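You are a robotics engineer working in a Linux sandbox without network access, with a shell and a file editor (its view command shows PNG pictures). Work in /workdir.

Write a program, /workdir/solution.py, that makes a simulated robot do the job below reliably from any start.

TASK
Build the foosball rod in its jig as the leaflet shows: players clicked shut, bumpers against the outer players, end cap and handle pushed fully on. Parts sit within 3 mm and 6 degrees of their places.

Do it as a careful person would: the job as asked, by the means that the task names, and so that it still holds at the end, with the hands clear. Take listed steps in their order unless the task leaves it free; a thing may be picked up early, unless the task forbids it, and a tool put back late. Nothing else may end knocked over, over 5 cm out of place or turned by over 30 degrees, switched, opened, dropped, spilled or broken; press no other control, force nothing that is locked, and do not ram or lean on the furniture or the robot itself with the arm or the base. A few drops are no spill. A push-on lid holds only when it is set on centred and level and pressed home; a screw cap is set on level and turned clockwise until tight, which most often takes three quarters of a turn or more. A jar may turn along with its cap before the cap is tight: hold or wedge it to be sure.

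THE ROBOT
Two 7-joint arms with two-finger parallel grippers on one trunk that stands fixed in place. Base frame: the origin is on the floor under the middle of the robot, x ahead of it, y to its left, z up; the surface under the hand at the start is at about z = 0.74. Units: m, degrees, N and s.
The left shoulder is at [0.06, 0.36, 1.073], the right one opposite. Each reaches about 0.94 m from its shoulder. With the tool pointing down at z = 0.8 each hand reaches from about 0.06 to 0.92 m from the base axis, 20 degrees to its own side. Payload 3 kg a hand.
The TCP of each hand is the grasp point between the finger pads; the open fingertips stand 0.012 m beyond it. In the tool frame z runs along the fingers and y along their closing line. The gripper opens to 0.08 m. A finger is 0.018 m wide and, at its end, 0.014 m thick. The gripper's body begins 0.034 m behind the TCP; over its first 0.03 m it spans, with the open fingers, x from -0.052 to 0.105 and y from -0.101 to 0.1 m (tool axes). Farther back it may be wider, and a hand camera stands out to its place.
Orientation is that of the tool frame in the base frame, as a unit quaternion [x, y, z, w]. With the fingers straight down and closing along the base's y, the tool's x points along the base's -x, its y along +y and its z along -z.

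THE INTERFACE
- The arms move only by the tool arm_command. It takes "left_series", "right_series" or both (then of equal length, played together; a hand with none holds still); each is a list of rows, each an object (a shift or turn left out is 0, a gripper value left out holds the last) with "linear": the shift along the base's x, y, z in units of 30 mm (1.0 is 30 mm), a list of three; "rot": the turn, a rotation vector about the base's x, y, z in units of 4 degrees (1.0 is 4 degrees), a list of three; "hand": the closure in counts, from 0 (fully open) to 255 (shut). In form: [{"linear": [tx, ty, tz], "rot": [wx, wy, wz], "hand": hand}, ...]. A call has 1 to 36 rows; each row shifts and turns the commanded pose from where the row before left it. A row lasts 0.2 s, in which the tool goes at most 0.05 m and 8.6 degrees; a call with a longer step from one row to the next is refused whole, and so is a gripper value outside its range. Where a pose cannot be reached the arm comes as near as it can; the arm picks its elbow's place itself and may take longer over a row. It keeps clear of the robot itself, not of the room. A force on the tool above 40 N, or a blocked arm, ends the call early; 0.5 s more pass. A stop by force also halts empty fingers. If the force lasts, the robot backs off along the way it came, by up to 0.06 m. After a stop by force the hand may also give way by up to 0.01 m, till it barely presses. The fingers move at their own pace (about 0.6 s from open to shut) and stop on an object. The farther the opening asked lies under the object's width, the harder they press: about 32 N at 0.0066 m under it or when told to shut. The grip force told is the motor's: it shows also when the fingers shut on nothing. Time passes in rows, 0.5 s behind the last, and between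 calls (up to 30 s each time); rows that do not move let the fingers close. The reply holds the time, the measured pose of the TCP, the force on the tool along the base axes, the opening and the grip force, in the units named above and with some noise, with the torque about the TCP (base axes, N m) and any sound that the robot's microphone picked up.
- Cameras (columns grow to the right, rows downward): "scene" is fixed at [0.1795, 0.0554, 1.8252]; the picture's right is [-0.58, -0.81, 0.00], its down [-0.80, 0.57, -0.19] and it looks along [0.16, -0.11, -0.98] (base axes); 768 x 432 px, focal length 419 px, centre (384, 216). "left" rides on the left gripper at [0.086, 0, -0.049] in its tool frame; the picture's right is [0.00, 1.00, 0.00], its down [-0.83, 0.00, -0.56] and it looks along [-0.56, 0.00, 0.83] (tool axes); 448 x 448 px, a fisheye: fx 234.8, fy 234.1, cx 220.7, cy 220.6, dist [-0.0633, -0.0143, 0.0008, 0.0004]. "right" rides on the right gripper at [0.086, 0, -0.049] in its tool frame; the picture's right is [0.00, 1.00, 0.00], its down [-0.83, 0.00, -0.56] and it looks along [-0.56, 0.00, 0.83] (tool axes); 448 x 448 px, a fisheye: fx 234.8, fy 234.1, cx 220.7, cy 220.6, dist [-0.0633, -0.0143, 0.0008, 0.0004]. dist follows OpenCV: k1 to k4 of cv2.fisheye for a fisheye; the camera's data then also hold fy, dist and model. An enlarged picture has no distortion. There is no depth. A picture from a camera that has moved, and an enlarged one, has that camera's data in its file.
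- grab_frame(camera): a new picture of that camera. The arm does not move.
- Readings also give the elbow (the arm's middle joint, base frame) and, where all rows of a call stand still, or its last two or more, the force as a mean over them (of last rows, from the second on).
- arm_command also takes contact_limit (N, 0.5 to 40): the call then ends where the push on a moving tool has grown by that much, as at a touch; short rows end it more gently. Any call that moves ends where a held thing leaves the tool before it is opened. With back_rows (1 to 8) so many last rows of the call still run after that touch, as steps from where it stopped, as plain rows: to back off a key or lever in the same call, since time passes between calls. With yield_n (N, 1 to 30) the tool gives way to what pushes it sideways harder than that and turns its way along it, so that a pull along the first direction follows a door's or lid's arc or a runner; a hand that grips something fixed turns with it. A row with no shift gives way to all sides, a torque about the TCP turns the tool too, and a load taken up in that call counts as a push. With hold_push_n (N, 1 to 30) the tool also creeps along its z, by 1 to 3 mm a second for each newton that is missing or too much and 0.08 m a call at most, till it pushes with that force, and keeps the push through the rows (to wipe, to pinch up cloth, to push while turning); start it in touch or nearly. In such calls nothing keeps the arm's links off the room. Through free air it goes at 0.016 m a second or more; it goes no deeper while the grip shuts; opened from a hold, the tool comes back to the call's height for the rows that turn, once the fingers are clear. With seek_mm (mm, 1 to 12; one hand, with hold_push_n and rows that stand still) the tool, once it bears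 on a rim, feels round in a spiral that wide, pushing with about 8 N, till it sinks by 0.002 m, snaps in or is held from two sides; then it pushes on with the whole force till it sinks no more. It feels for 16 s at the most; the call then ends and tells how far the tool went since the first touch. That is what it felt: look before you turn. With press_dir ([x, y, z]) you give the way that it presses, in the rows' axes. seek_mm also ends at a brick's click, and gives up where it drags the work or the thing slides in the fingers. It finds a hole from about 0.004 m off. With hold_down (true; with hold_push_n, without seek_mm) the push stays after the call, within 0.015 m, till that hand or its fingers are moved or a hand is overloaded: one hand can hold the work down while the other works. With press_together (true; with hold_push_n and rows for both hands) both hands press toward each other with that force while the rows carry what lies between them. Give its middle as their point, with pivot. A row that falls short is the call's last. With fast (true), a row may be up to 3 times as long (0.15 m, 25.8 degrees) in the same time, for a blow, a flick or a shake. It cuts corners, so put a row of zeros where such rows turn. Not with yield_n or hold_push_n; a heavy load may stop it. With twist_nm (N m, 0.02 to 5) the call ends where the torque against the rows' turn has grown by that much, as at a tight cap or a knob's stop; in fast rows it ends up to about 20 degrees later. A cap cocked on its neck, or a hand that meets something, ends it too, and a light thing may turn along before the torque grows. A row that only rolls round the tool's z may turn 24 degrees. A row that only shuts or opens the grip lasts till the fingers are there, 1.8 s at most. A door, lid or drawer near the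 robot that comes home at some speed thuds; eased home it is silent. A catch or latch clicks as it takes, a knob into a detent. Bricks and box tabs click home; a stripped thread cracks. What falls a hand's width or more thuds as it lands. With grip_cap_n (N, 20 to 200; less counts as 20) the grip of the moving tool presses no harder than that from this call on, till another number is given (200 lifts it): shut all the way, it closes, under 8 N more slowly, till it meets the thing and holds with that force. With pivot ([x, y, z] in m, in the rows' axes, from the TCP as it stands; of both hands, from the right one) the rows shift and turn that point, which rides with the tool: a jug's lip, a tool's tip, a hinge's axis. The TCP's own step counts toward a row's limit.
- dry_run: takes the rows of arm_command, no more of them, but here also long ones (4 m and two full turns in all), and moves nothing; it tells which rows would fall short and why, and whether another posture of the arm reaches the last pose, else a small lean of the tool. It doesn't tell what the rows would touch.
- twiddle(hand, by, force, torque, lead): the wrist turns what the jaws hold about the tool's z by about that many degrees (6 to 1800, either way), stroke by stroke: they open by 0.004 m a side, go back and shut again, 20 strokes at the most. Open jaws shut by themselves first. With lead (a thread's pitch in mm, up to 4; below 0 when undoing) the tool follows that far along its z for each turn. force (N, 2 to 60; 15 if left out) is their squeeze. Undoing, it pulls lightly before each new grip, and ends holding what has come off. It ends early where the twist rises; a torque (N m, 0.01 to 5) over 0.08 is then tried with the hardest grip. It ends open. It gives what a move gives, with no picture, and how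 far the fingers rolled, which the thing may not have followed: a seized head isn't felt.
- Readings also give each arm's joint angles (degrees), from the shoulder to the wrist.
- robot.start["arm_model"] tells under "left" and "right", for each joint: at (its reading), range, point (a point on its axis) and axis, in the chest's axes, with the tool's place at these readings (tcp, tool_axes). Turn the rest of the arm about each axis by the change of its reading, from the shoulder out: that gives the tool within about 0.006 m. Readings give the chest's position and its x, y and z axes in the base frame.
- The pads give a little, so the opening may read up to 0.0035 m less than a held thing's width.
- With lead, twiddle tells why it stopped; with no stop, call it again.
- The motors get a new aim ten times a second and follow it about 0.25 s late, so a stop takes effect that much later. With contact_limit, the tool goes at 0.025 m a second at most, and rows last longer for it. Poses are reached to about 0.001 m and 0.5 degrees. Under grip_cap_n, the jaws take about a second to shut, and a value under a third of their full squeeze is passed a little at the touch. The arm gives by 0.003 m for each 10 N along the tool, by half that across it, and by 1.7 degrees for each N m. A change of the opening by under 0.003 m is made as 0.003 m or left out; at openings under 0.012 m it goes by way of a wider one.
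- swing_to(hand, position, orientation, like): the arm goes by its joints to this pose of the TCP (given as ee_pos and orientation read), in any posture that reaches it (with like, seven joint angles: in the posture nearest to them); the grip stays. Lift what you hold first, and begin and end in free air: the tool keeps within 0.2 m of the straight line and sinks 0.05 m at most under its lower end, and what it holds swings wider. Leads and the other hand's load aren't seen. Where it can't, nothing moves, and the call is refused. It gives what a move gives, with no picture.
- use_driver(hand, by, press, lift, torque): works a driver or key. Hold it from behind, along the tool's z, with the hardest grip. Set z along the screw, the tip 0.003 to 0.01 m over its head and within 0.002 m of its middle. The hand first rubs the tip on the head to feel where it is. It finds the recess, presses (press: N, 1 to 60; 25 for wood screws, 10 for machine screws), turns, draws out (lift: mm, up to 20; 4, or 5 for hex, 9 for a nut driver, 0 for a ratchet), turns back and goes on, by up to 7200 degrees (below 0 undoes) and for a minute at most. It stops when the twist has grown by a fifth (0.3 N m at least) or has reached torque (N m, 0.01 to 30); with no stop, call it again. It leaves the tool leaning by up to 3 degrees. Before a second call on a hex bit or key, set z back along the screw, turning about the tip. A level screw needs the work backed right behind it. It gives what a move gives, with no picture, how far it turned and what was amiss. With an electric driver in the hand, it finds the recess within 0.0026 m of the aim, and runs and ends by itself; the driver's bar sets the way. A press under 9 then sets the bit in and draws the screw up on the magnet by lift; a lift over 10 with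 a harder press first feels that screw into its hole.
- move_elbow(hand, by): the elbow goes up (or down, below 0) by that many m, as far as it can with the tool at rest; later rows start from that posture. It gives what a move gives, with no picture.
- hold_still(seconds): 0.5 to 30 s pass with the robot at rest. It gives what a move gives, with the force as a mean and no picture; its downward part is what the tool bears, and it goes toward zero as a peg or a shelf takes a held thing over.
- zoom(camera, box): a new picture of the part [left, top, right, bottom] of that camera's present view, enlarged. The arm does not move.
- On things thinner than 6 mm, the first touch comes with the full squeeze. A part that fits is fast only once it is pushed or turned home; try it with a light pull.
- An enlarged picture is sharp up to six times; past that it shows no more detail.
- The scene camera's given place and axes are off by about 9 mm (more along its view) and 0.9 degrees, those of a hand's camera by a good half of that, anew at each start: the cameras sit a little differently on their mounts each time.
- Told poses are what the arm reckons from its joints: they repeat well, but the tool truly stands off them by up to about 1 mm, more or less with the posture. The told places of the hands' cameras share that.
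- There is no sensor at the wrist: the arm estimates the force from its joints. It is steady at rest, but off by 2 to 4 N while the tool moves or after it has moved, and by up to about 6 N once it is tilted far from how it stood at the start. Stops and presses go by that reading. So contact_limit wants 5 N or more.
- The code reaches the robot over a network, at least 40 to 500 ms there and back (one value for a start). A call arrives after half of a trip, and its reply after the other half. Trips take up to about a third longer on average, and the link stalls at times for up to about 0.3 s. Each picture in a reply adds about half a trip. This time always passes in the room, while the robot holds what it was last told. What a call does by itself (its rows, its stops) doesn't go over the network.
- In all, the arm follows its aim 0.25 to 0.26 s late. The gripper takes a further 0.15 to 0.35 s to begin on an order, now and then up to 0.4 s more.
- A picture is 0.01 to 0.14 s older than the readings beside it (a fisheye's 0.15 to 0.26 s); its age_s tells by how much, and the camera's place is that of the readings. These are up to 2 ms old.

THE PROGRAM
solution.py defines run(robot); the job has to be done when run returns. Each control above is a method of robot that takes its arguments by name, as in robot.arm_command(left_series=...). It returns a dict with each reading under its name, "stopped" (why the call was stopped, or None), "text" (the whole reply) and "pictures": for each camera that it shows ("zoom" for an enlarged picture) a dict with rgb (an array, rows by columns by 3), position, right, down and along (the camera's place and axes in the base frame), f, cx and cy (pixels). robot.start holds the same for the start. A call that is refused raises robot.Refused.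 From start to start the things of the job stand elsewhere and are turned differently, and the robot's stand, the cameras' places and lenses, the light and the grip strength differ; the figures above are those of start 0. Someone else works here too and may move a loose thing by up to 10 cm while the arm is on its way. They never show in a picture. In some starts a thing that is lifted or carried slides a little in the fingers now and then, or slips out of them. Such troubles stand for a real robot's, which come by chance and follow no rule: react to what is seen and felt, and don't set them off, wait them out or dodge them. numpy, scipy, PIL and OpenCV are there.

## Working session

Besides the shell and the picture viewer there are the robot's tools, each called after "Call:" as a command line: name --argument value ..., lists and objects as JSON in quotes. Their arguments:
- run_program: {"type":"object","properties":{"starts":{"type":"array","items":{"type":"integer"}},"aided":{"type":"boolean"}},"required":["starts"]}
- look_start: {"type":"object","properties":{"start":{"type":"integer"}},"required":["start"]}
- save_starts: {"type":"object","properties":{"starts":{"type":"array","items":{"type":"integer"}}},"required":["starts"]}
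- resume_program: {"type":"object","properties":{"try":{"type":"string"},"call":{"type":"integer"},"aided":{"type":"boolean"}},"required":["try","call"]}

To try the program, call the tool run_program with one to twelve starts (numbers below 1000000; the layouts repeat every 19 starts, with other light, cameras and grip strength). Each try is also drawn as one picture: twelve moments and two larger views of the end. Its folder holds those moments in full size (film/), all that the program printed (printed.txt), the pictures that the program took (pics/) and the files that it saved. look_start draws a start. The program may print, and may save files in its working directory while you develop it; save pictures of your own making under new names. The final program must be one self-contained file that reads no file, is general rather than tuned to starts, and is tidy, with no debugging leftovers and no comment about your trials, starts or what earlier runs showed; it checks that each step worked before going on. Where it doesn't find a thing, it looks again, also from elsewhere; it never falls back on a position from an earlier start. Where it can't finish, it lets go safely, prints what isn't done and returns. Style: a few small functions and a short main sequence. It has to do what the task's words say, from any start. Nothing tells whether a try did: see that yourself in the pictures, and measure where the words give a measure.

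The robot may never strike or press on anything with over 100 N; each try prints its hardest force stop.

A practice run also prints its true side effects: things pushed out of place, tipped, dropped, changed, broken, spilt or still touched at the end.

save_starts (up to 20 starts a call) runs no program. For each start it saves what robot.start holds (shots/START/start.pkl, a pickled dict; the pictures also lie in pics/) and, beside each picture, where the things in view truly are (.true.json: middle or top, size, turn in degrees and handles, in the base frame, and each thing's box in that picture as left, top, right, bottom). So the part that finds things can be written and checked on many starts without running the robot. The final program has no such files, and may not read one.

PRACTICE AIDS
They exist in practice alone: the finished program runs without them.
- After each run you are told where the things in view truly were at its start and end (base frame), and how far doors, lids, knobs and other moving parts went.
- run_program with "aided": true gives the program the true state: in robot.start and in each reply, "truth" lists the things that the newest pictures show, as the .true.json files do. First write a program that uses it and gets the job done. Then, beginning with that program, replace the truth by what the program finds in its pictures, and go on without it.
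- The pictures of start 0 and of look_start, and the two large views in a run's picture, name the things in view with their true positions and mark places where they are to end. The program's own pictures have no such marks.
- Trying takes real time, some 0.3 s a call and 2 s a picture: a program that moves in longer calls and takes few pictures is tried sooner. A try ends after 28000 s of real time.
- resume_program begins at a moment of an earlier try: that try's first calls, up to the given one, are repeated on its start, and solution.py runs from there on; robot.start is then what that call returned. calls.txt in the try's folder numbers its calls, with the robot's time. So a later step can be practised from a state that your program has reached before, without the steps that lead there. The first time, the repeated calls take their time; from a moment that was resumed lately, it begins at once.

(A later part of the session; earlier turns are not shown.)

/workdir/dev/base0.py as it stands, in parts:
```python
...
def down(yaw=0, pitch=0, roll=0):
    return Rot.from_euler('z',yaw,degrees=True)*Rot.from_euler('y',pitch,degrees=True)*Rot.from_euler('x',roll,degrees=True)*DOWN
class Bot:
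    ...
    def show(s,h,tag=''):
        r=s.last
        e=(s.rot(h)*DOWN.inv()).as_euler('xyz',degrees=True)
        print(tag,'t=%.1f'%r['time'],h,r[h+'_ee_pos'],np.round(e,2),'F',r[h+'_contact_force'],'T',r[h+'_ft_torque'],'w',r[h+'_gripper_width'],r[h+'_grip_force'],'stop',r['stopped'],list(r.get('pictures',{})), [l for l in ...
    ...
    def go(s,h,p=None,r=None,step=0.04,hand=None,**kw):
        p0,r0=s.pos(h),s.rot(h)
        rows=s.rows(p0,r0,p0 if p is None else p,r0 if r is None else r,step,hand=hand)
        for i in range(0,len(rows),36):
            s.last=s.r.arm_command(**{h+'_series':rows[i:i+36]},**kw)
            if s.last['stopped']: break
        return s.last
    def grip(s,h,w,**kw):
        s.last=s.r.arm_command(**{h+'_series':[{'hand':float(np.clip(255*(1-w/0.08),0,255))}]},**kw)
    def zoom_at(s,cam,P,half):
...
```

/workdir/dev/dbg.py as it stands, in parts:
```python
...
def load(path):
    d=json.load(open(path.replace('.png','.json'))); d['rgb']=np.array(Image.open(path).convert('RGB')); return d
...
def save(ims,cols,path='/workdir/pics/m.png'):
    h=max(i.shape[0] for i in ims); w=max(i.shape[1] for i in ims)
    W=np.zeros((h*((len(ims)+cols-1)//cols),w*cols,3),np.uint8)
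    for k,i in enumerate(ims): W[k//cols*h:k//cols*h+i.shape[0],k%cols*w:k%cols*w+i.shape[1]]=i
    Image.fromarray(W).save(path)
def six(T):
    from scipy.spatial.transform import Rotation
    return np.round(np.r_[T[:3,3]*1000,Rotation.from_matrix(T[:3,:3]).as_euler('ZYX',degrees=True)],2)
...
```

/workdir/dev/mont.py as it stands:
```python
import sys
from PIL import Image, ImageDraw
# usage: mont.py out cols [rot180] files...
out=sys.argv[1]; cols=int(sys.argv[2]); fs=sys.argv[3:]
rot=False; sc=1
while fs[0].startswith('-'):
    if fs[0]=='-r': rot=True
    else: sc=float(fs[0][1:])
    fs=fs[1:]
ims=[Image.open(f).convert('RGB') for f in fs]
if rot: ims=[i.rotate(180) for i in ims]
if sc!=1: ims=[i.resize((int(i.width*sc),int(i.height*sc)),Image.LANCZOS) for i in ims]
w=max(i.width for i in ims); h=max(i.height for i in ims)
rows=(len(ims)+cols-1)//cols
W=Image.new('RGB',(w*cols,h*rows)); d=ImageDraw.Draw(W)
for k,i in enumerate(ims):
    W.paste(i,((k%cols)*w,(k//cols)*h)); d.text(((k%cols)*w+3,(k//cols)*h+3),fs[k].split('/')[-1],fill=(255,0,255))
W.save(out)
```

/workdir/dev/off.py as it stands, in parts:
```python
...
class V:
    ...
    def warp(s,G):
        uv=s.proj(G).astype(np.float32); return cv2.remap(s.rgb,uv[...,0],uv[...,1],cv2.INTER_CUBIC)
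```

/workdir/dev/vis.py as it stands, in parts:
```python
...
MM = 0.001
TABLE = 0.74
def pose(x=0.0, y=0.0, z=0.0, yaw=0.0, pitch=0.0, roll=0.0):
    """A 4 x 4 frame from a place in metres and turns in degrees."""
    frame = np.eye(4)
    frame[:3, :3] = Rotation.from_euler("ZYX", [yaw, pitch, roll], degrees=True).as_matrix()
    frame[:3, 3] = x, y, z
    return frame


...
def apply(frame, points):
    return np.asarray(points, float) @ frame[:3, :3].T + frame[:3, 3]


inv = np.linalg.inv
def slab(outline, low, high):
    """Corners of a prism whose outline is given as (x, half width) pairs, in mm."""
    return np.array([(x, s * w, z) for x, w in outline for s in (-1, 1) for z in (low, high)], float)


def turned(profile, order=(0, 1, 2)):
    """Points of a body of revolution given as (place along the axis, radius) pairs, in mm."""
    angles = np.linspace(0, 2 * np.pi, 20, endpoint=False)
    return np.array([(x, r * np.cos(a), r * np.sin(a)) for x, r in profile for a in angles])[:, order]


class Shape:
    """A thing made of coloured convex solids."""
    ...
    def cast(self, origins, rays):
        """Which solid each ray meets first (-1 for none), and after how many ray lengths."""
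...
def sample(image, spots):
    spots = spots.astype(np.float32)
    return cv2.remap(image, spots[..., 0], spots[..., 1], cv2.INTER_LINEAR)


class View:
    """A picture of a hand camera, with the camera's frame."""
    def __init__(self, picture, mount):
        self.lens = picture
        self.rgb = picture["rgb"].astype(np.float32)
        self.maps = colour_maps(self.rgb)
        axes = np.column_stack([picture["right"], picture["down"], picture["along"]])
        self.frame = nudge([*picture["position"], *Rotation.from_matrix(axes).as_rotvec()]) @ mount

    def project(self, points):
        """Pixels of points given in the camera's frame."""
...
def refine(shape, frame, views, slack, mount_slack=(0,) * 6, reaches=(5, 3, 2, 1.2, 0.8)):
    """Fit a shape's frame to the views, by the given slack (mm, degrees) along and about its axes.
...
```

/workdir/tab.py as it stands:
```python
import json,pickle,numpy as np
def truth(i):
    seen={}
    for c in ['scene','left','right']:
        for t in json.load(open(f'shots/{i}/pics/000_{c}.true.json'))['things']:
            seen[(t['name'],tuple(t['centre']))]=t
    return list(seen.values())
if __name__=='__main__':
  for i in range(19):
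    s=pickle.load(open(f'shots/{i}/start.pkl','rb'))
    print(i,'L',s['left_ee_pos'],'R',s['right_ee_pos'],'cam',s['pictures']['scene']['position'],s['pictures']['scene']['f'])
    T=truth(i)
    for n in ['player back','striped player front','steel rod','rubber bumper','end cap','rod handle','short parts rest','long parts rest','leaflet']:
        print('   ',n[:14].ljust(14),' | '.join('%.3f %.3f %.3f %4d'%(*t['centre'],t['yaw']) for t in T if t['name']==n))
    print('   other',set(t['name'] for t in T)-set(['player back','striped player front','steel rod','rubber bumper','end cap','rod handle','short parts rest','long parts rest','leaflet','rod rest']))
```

View /workdir/pics/m.png

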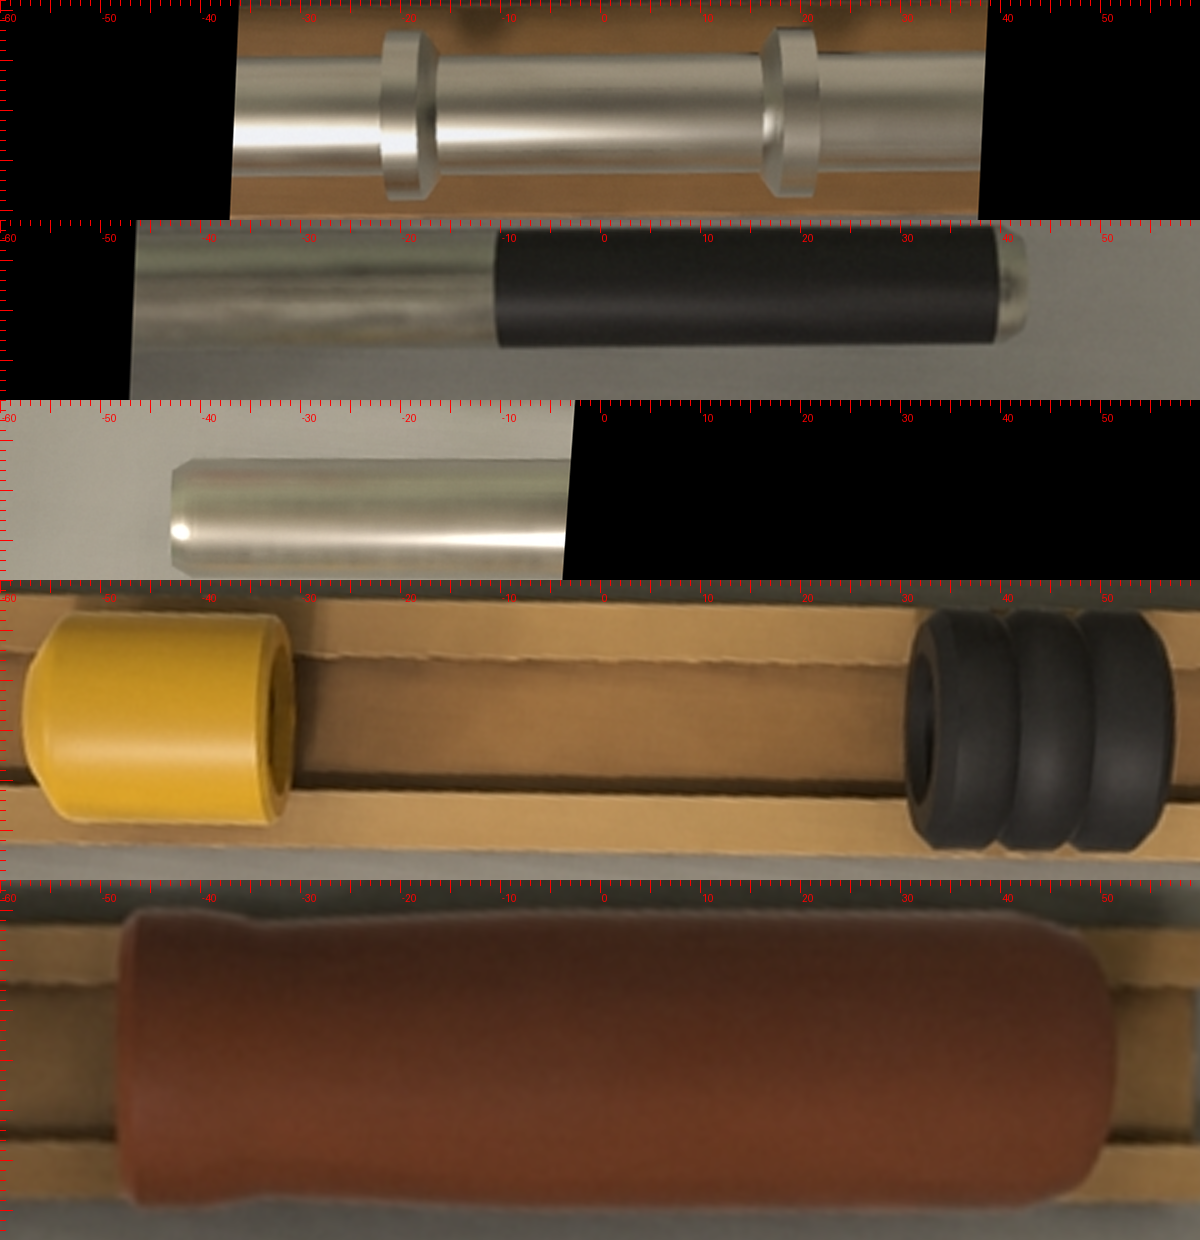

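```bash
cd /workdir/dev; cat >> vis.py <<'EOF'


def player(*extras):
    """A player half, with its origin under the groove's middle and its head towards +x."""
    return Shape(
        ("black", slab([(-64, 11), (-51, 11)], 0, 11)),
        ("green", slab([(-51, 7), (-29, 9)], 0, 11)),
        ("white", slab([(-29, 11), (-12, 13)], 0, 11)),
        *extras)


def head(*profile):
    return "green", turned(profile, (1, 2, 0)) + [31, 0, 0]


PITCH, FLOOR, HALF, TIP = 130 * MM, 30 * MM, 11 * MM, 342 * MM
NESTS = [pose(0, k * PITCH, FLOOR) for k in (1, 0, -1)]
CHEST = [(-12, 15), (17, 15), (22, 10)]
BACK = player(("green", slab([(-12, 15), (-6, 15)], 0, 11)), ("green", slab([(-6, 15), (6, 15)], 0, 5)),
              ("green", slab([(6, 15), (17, 15), (22, 10)], 0, 11)), ("green", slab([(22, 5), (25, 5)], 0, 11)),
              head((0, 9), (11, 9)))
FRONT = player(("green", slab(CHEST, 0, 11)), ("green", slab([(22, 5), (25, 5)], 0, 11)), head((0, 9), (7, 9), (11, 5)),
               *[("stripe", slab([(-10.5, 2.2), (19.5, 2.2)], 11, 11.1) + [0, y, 0]) for y in (-8, 0, 8)])
JIG = Shape(("wood", slab([(-75.5, 174.5), (51.5, 174.5)], 0, 13.7)),
            *[(colour, slab(outline, low, high) + [0, y, 0]) for y in (-130, 0, 130) for colour, outline, low, high in (
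                ("wood", [(-69.5, 16.4), (-50, 16.4)], 13.7, 35.6), ("wood", [(-50, 14), (27, 14)], 13.7, 29.9),
                ("nest", [(-48, 14), (22, 14)], 29.9, 30), ("wood", [(27, 14.4), (45.5, 14.4)], 13.7, 35.6))],
            step=2.5, plain=("nest",))
BUMPER = Shape(("black", turned([(-11, 9.5), (-9, 12), (9, 12), (11, 9.5)])))
CAP = Shape(("yellow", turned([(-12, 7), (-9, 10.5), (11, 10.5), (12, 9.5)])))
HANDLE = Shape(("red", turned([(-47.5, 9.5), (-45, 13), (-39, 15), (10, 15), (33, 14)])),
               ("red", turned([(33, 14), (41, 15), (46, 15), (47.5, 13.5)])))
ROD = Shape(("steel", turned([(-289.5, 6), (340, 6), (342, 4.8)], (1, 0, 2))),
            ("black", turned([(-339.5, 6.05), (-289.5, 6.05)], (1, 0, 2))),
            ("steel", turned([(-342, 4.8), (-339.5, 6)], (1, 0, 2))),
            *[("steel", turned([(s * 16, 6), (s * 18, 8.5), (s * 21.5, 8.5)], (1, 0, 2))) for s in (-1, 1)],
            step=2, plain=("steel",))


def search(shape, view, height, yaws, grid=3 * MM):
    """Frames, best first, at which a shape lying on the table matches the colours of a view."""
    corners = np.vstack([points for _, points in shape.solids]) * MM
    low, high = corners.min(axis=0), corners.max(axis=0)
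    pitch = np.sqrt(np.prod(high[:2] - low[:2] + 4 * grid) / 200)
    probes = np.mgrid[low[0] - 2 * grid:high[0] + 2 * grid:pitch, low[1] - 2 * grid:high[1] + 2 * grid:pitch].reshape(2, -1).T
    labels = shape.colours[shape.cast(np.insert(probes, 2, 1, axis=1), np.tile([0, 0, -1], (len(probes), 1)))[0]]
    labels = np.where(labels == "nest", "wood", labels)
    colours = [c for c in view.maps if c in labels and c != "stripe"]
    plane = np.moveaxis(np.mgrid[-0.1:1.3:grid, -1.1:0.9:grid, height:height + 1:1][..., 0], 0, -1)
    pixels = view.project(apply(inv(view.frame), plane))
    maps = {c: sample(view.maps[c] * view.clear, pixels) for c in colours}
    middle = probes[labels == colours[0]]
    anchor = middle[np.linalg.norm(middle - middle.mean(axis=0), axis=1).argmin()]
    on_table = (abs(plane[..., 0] - 0.55) < 0.35) & (abs(plane[..., 1] + 0.1) < 0.72)
    cells = np.argwhere((maps[colours[0]] > 0.4) & on_table)
    scores = np.zeros((len(yaws), len(cells)))
    for row, yaw in zip(scores, yaws):
        at = cells[:, None] + np.rint((probes - anchor) @ pose(yaw=yaw)[:2, :2].T / grid).astype(int)
        for c in colours:
            values = maps[c][at[..., 0].clip(0, len(plane) - 1), at[..., 1].clip(0, plane.shape[1] - 1)]
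            row += (values[:, labels == c].mean(axis=1) - values[:, labels == ""].mean(axis=1)) / len(colours)
    found = []
    while len(cells) and scores.max() > 0.3 and len(found) < 10:
        turn, cell = np.unravel_index(scores.argmax(), scores.shape)
        x, y, _ = plane[tuple(cells[cell])]
        found.append((pose(x, y, TABLE - low[2], yaws[turn]) @ pose(*-anchor), scores.max()))
        scores[:, np.linalg.norm(cells - cells[cell], axis=1) * grid < 0.4 * max(high - low)] = 0
    return found
EOF
python3 - <<'EOF'
s=open('/workdir/dev/vis.py').read()
s=s.replace('''        axes = np.column_stack''','''        rows, columns = np.indices(self.rgb.shape[:2])
        self.clear = (np.hypot(columns - picture["cx"], rows - picture["cy"]) < 215).astype(np.float32)
        axes = np.column_stack''')
open('/workdir/dev/vis.py','w').write(s)
EOF
cat > lay.py <<'EOF'
from dbg import *
from vis import *
import vis as S, sys, os, time
sys.path.insert(0,'/workdir'); os.chdir('/workdir')
from tab import truth
J={}
ims=[]
for i in range(19):
    s=pickle.load(open(f'shots/{i}/start.pkl','rb'))
    best=[]
    for h in ('left','right'):
        v=View(s['pictures'][h],np.eye(4)); t=time.time()
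        c=search(JIG,v,TABLE+0.018,np.arange(-21,22,3),5*MM)
        if c:
            T,q,_=refine(JIG,c[0][0],[v],[20,20,5,.01,.01,3],reaches=(10,6,4,2,1.5)); best.append((q*c[0][1],q,c[0][1],T))
    best.sort(key=lambda b:-b[0]); J[i]=best[0][3]
    print(i,[(round(b[1],2),round(b[2],2),six(b[3])[[0,1,3]].tolist()) for b in best])
    im=np.full((270,450,3),230,np.uint8)
    def poly(T,hx,hy,col,fill=True):
        p=apply(T,[[hx,hy,0],[-hx,hy,0],[-hx,-hy,0],[hx,-hy,0]]); u=np.c_[(0.58-p[:,1])*330,(1.0-p[:,0])*330]
        (cv2.fillPoly(im,[(u*8).astype(int)],col,cv2.LINE_AA,3) if fill else cv2.polylines(im,[(u*8).astype(int)],True,col,1,cv2.LINE_AA,3))
    poly(J[i]@pose(-.012),.0635,.1745,(190,140,80))
    cols={'player back':(0,160,0),'striped player front':(140,170,0),'rubber bumper':(0,0,0),'end cap':(255,190,0),'rod handle':(150,50,30),'steel rod':(120,120,120),'leaflet':(255,255,255)}
    for t in sorted(truth(i),key=lambda t:t['centre'][2]):
        n=t['name']; T=pose(*t['centre'],t['yaw']); sz=t['size']
        if n=='steel rod': poly(T,.006,.342,cols[n])
        elif n=='rod handle': poly(T,.0475,.015,cols[n])
        else: poly(T,sz[0]/2,sz[1]/2,cols.get(n,(200,160,100)))
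    poly(J[i],.006,.342,(255,0,0),False)
    cv2.putText(im,str(i),(5,20),0,.7,(0,0,0),2); ims.append(im)
pickle.dump(J,open('dev/jigs.pkl','wb'))
save(ims,4)
EOF
time python3 lay.py
```

```text
0 [(np.float64(0.86), np.float64(1.0), [508.12, -147.89, -0.11]), (np.float64(0.13), np.float64(0.33), [553.85, 19.29, 16.57])]
1 [(np.float64(0.88), np.float64(0.88), [509.34, 7.98, 0.34]), (np.float64(0.85), np.float64(0.83), [510.59, -0.89, -0.02])]
2 [(np.float64(0.82), np.float64(0.95), [456.59, -205.64, 0.69]), (np.float64(0.82), np.float64(0.94), [466.1, -193.39, 0.26])]
3 [(np.float64(0.87), np.float64(0.95), [467.55, -41.38, 0.02]), (np.float64(0.49), np.float64(0.57), [457.42, -13.71, -0.27])]
4 [(np.float64(0.89), np.float64(0.98), [502.8, -48.41, 0.23]), (np.float64(0.82), np.float64(0.9), [502.63, -52.12, -0.11])]
5 [(np.float64(0.87), np.float64(1.0), [602.31, -96.43, -0.43]), (np.float64(0.86), np.float64(0.98), [615.52, -92.51, 0.08])]
6 [(np.float64(0.88), np.float64(1.0), [410.09, -149.82, -0.33]), (np.float64(0.86), np.float64(0.94), [410.94, -143.18, -0.21])]
7 [(np.float64(0.81), np.float64(1.0), [505.72, 0.49, -0.11]), (np.float64(0.5), np.float64(0.67), [515.61, 47.89, 0.23])]
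8 [(np.float64(0.53), np.float64(0.69), [404.32, 28.42, 0.39]), (np.float64(0.16), np.float64(0.3), [471.78, -134.83, -17.8])]
9 [(np.float64(0.83), np.float64(0.96), [453.31, -151.8, -0.38]), (np.float64(0.27), np.float64(0.64), [492.68, -129.95, 20.24])]
10 [(np.float64(0.8), np.float64(0.89), [468.67, -104.85, -0.58]), (np.float64(0.35), np.float64(0.51), [458.66, 2.35, -0.58])]
11 [(np.float64(0.84), np.float64(0.97), [513.05, -196.76, -0.31]), (np.float64(0.82), np.float64(1.0), [510.43, -200.82, -0.06])]
12 [(np.float64(0.82), np.float64(1.0), [458.28, -151.68, -0.3]), (np.float64(0.4), np.float64(0.53), [467.77, -110.56, 0.16])]
13 [(np.float64(0.91), np.float64(0.96), [612.05, -54.69, 0.43]), (np.float64(0.83), np.float64(1.0), [617.37, -47.47, -0.24])]
14 [(np.float64(0.92), np.float64(1.0), [560.33, -150.48, -0.49]), (np.float64(0.82), np.float64(1.0), [564.66, -150.6, -0.15])]
15 [(np.float64(0.85), np.float64(0.97), [470.02, -203.73, -0.55]), (np.float64(0.84), np.float64(0.95), [465.08, -197.35, 0.5])]
16 [(np.float64(0.89), np.float64(1.0), [565.8, -143.62, -0.18]), (np.float64(0.91), np.float64(0.97), [571.53, -139.84, 0.3])]
17 [(np.float64(0.87), np.float64(1.0), [563.95, -145.23, -0.12]), (np.float64(0.83), np.float64(0.96), [561.7, -152.2, 0.09])]
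18 [(np.float64(0.92), np.float64(0.94), [613.59, -152.23, 0.29]), (np.float64(0.9), np.float64(0.95), [610.94, -149.83, 0.29])]
real	0m5.541s
user	0m5.367s
sys	0m0.260s
```

View /workdir/pics/m.png

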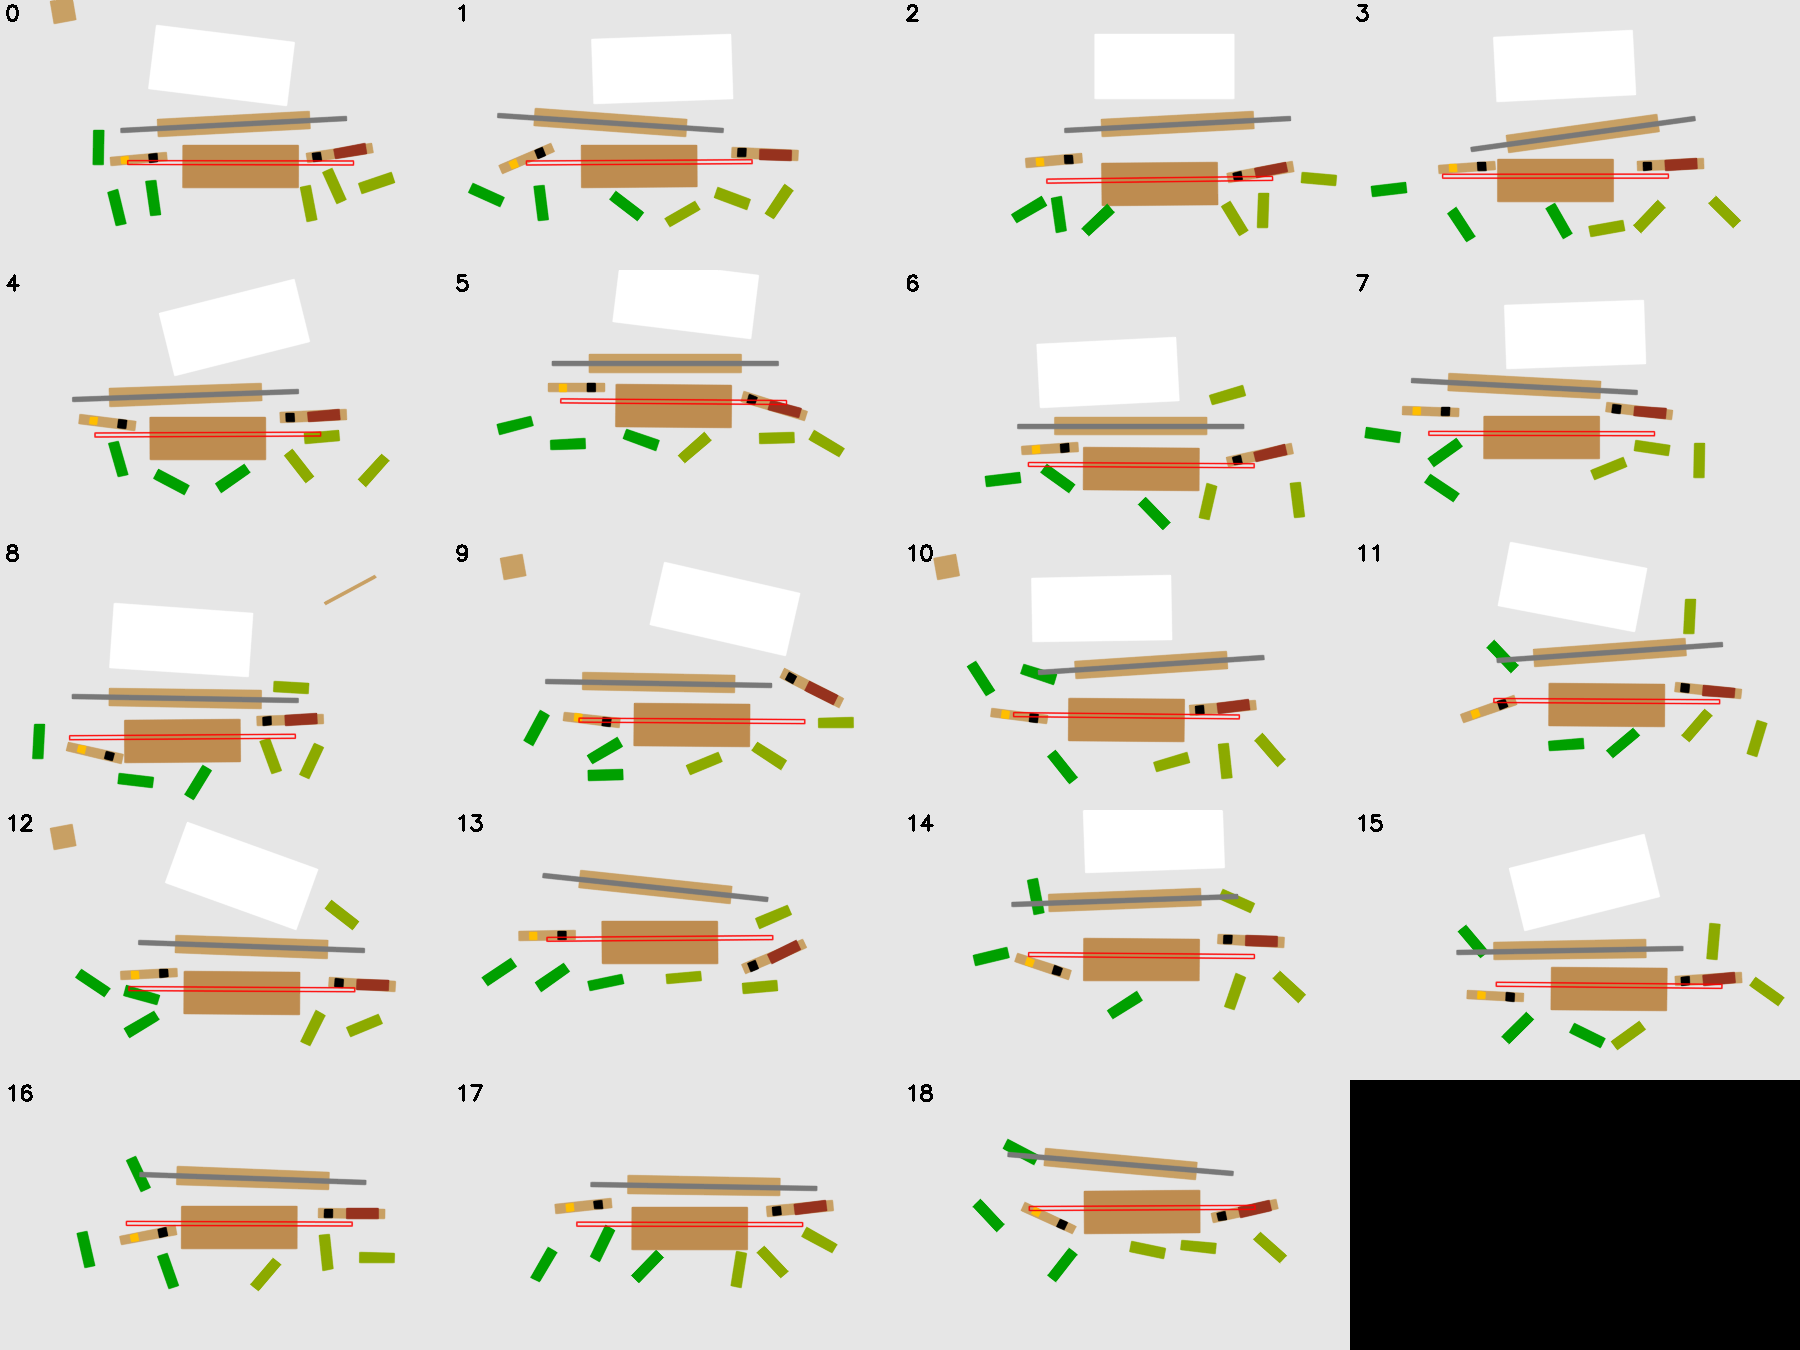

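```bash
cd /workdir
cat dev/base0.py > solution.py; cat >> solution.py <<'EOF'
def run(robot):
    b=Bot(robot)
    b.go('left',[0.45,0.25,1.0])
    b.go('right',[0.45,-0.12,1.05],down(90,0))
    b.go('left',[0.45,0.16,1.1],down(-90,-35)); b.last=robot.hold_still(seconds=0.5)
    b.zoom_at('left',[0.45,-0.12,1.09],90); b.show('right')
    b.grip('right',0.03)
    b.zoom_at('left',[0.45,-0.12,1.07],45); b.show('right')
    b.grip('right',0.0)
    b.zoom_at('left',[0.45,-0.12,1.07],45); b.show('right')
    b.grip('right',0.03)
    b.go('right',[0.45,-0.12,1.05],down(0,0)); b.last=robot.hold_still(seconds=0.5)
    b.zoom_at('left',[0.42,-0.12,1.09],90); b.show('right')
EOF
```

```text
(no output)
```

Call:
run_program --starts '[0]' --aided true

```text
start 0: the program ran to its end; ended at 18 s after 13 calls; force stops 0; side effects: none; picture: runs/007_start0/film.png
truly, at the start (base frame, m): player back middle [0.372, 0.227, 0.748], turned -76.0 degrees; player back middle [0.554, 0.283, 0.748], turned 89.0 degrees; player back middle [0.402, 0.117, 0.748], turned 98.0 degrees; steel rod middle [0.625, -0.127, 0.768], turned 3.0 degrees; rubber bumper middle [0.523, 0.117, 0.757], turned 95.0 degrees; rubber bumper middle [0.526, -0.379, 0.757], turned 9.0 degrees; end cap middle [0.516, 0.203, 0.756], turned -85.0 degrees; striped player front middle [0.438, -0.432, 0.745], turned -66.0 degrees; striped player front middle [0.384, -0.354, 0.745], turned -79.0 degrees; striped player front middle [0.447, -0.56, 0.745], turned -161.0 degrees; rod handle middle [0.543, -0.48, 0.76], turned 100.0 degrees; short parts rest middle [0.52, 0.161, 0.744], turned -85.0 degrees; rod rest middle [0.625, -0.127, 0.754], turned -87.0 degrees; long parts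 rest middle [0.538, -0.448, 0.744], turned -81.0 degrees; lid middle [0.97, 0.39, 0.893], turned -80.0 degrees; leaflet middle [0.803, -0.09, 0.873], turned -97.0 degrees
truly, at the end (base frame, m): player back middle [0.372, 0.227, 0.748], turned -76.0 degrees; player back middle [0.554, 0.283, 0.748], turned 89.0 degrees; player back middle [0.402, 0.117, 0.748], turned 98.0 degrees; steel rod middle [0.625, -0.127, 0.768], turned 3.0 degrees; rubber bumper middle [0.523, 0.117, 0.757], turned 95.0 degrees; rubber bumper middle [0.526, -0.379, 0.757], turned 9.0 degrees; end cap middle [0.516, 0.203, 0.756], turned -85.0 degrees; striped player front middle [0.438, -0.432, 0.745], turned -66.0 degrees; striped player front middle [0.384, -0.354, 0.745], turned -79.0 degrees; striped player front middle [0.447, -0.56, 0.745], turned -161.0 degrees; rod handle middle [0.543, -0.48, 0.76], turned 100.0 degrees; rod rest middle [0.625, -0.127, 0.754], turned -87.0 degrees; short parts rest middle [0.52, 0.161, 0.744], turned -85.0 degrees; leaflet middle [0.803, -0.09, 0.873], turned -97.0 degrees
zoom [130, 214, 310, 394] {'position': array([0.4498, 0.2584, 1.09  ]), 'right': array([ 1.0e+00, -8.0e-04, -2.1e-03]), 'down': array([ 0.0017, -0.3528,  0.9357]), 'along': array([-0.0014, -0.9357, -0.3528]), 'f': 398.5, 'cx': 226.0, 'cy': 13.0, 'age_s': 0.168} 1.70 times; it has an f, cx and cy of its own
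 t=8.8 right [0.4495, -0.1203, 1.0501] [-0.    0.16 89.84] F [0.2, 2.4, -2.3] T [-0.22, 0.08, -0.17] w 0.08 0.2 stop None [] []
zoom [175, 247, 265, 337] {'position': array([0.4498, 0.2584, 1.09  ]), 'right': array([ 1.0e+00, -8.0e-04, -2.1e-03]), 'down': array([ 0.0017, -0.3529,  0.9357]), 'along': array([-0.0015, -0.9357, -0.3529]), 'f': 992.9, 'cx': 227.4, 'cy': -112.6, 'age_s': 0.173} 4.23 times; it has an f, cx and cy of its own
 t=10.4 right [0.4495, -0.1203, 1.0501] [-0.    0.16 89.84] F [0.3, 2.4, -2.3] T [-0.21, 0.09, -0.17] w 0.03 0.1 stop None [] ["right joints allow a turn about the tool's z of: [220.0, -150.0]"]
zoom [175, 247, 265, 337] {'position': array([0.4498, 0.2584, 1.09  ]), 'right': array([ 1.0e+00, -8.0e-04, -2.1e-03]), 'down': array([ 0.0016, -0.3529,  0.9357]), 'along': array([-0.0015, -0.9357, -0.3529]), 'f': 992.9, 'cx': 227.4, 'cy': -112.6, 'age_s': 0.168} 4.23 times; it has an f, cx and cy of its own
 t=11.9 right [0.4495, -0.1203, 1.0501] [-0.    0.16 89.84] F [0.5, 2.2, -2.4] T [-0.2, 0.11, -0.17] w 0.0 24.2 stop None [] ["right joints allow a turn about the tool's z of: [220.0, -150.0]"]
zoom [111, 214, 291, 394] {'position': array([0.4498, 0.2584, 1.09  ]), 'right': array([ 1.0e+00, -9.0e-04, -2.1e-03]), 'down': array([ 0.0016, -0.3529,  0.9357]), 'along': array([-0.0015, -0.9357, -0.3529]), 'f': 378.7, 'cx': 281.8, 'cy': 11.5, 'age_s': 0.171} 1.61 times; it has an f, cx and cy of its own
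 t=17.3 right [0.4496, -0.1203, 1.0499] [-0.   -0.23  0.11] F [-0.2, -0.5, -2.1] T [0.1, -0.06, -0.07] w 0.03 0.1 stop None [] []
```

```bash
cd /workdir/dev; cat > hand.py <<'EOF'
from off import *
import pickle
from PIL import ImageDraw
T,M,d=pickle.load(open('cal0.pkl','rb'))
fx={h:np.r_[M[h][:3,3],Rot.from_matrix(M[h][:3,:3]).as_rotvec()] for h in M}
fs=sorted(glob.glob('/workdir/runs/007_start0/pics/*zoom.png'))
def side(f,s,x0,x1,z0,z1):
    v=V(load(f),fx['left']); Z,X=np.meshgrid(np.arange(z1*s,z0*s,-1)/s/1000,np.arange(x0*s,x1*s)/s/1000,indexing='ij')
    im=Image.fromarray(v.warp(np.stack([0.45+X,-0.12+0*X,1.05+Z],-1))); d=ImageDraw.Draw(im)
    for u in range(x0,x1,10): d.line([((u-x0)*s,0),((u-x0)*s,999)],fill=(255,0,0) if u%50==0 else (255,170,170)); d.text(((u-x0)*s+1,0),str(u),fill=(0,0,255)) if u%20==0 else 0
    for u in range(z0,z1,10): d.line([(0,(z1-u)*s),(1999,(z1-u)*s)],fill=(255,0,0) if u%50==0 else (255,170,170)); d.text((0,(z1-u)*s),str(u),fill=(0,0,255))
    return np.array(im)
from dbg import save
save([side(fs[0],3,-120,120,-20,130),side(fs[3],3,-140,100,-20,130),side(fs[1],6,-60,60,-20,55),side(fs[2],6,-60,60,-20,55)],2)
EOF
python3 hand.py
```

```text
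(no output)
```

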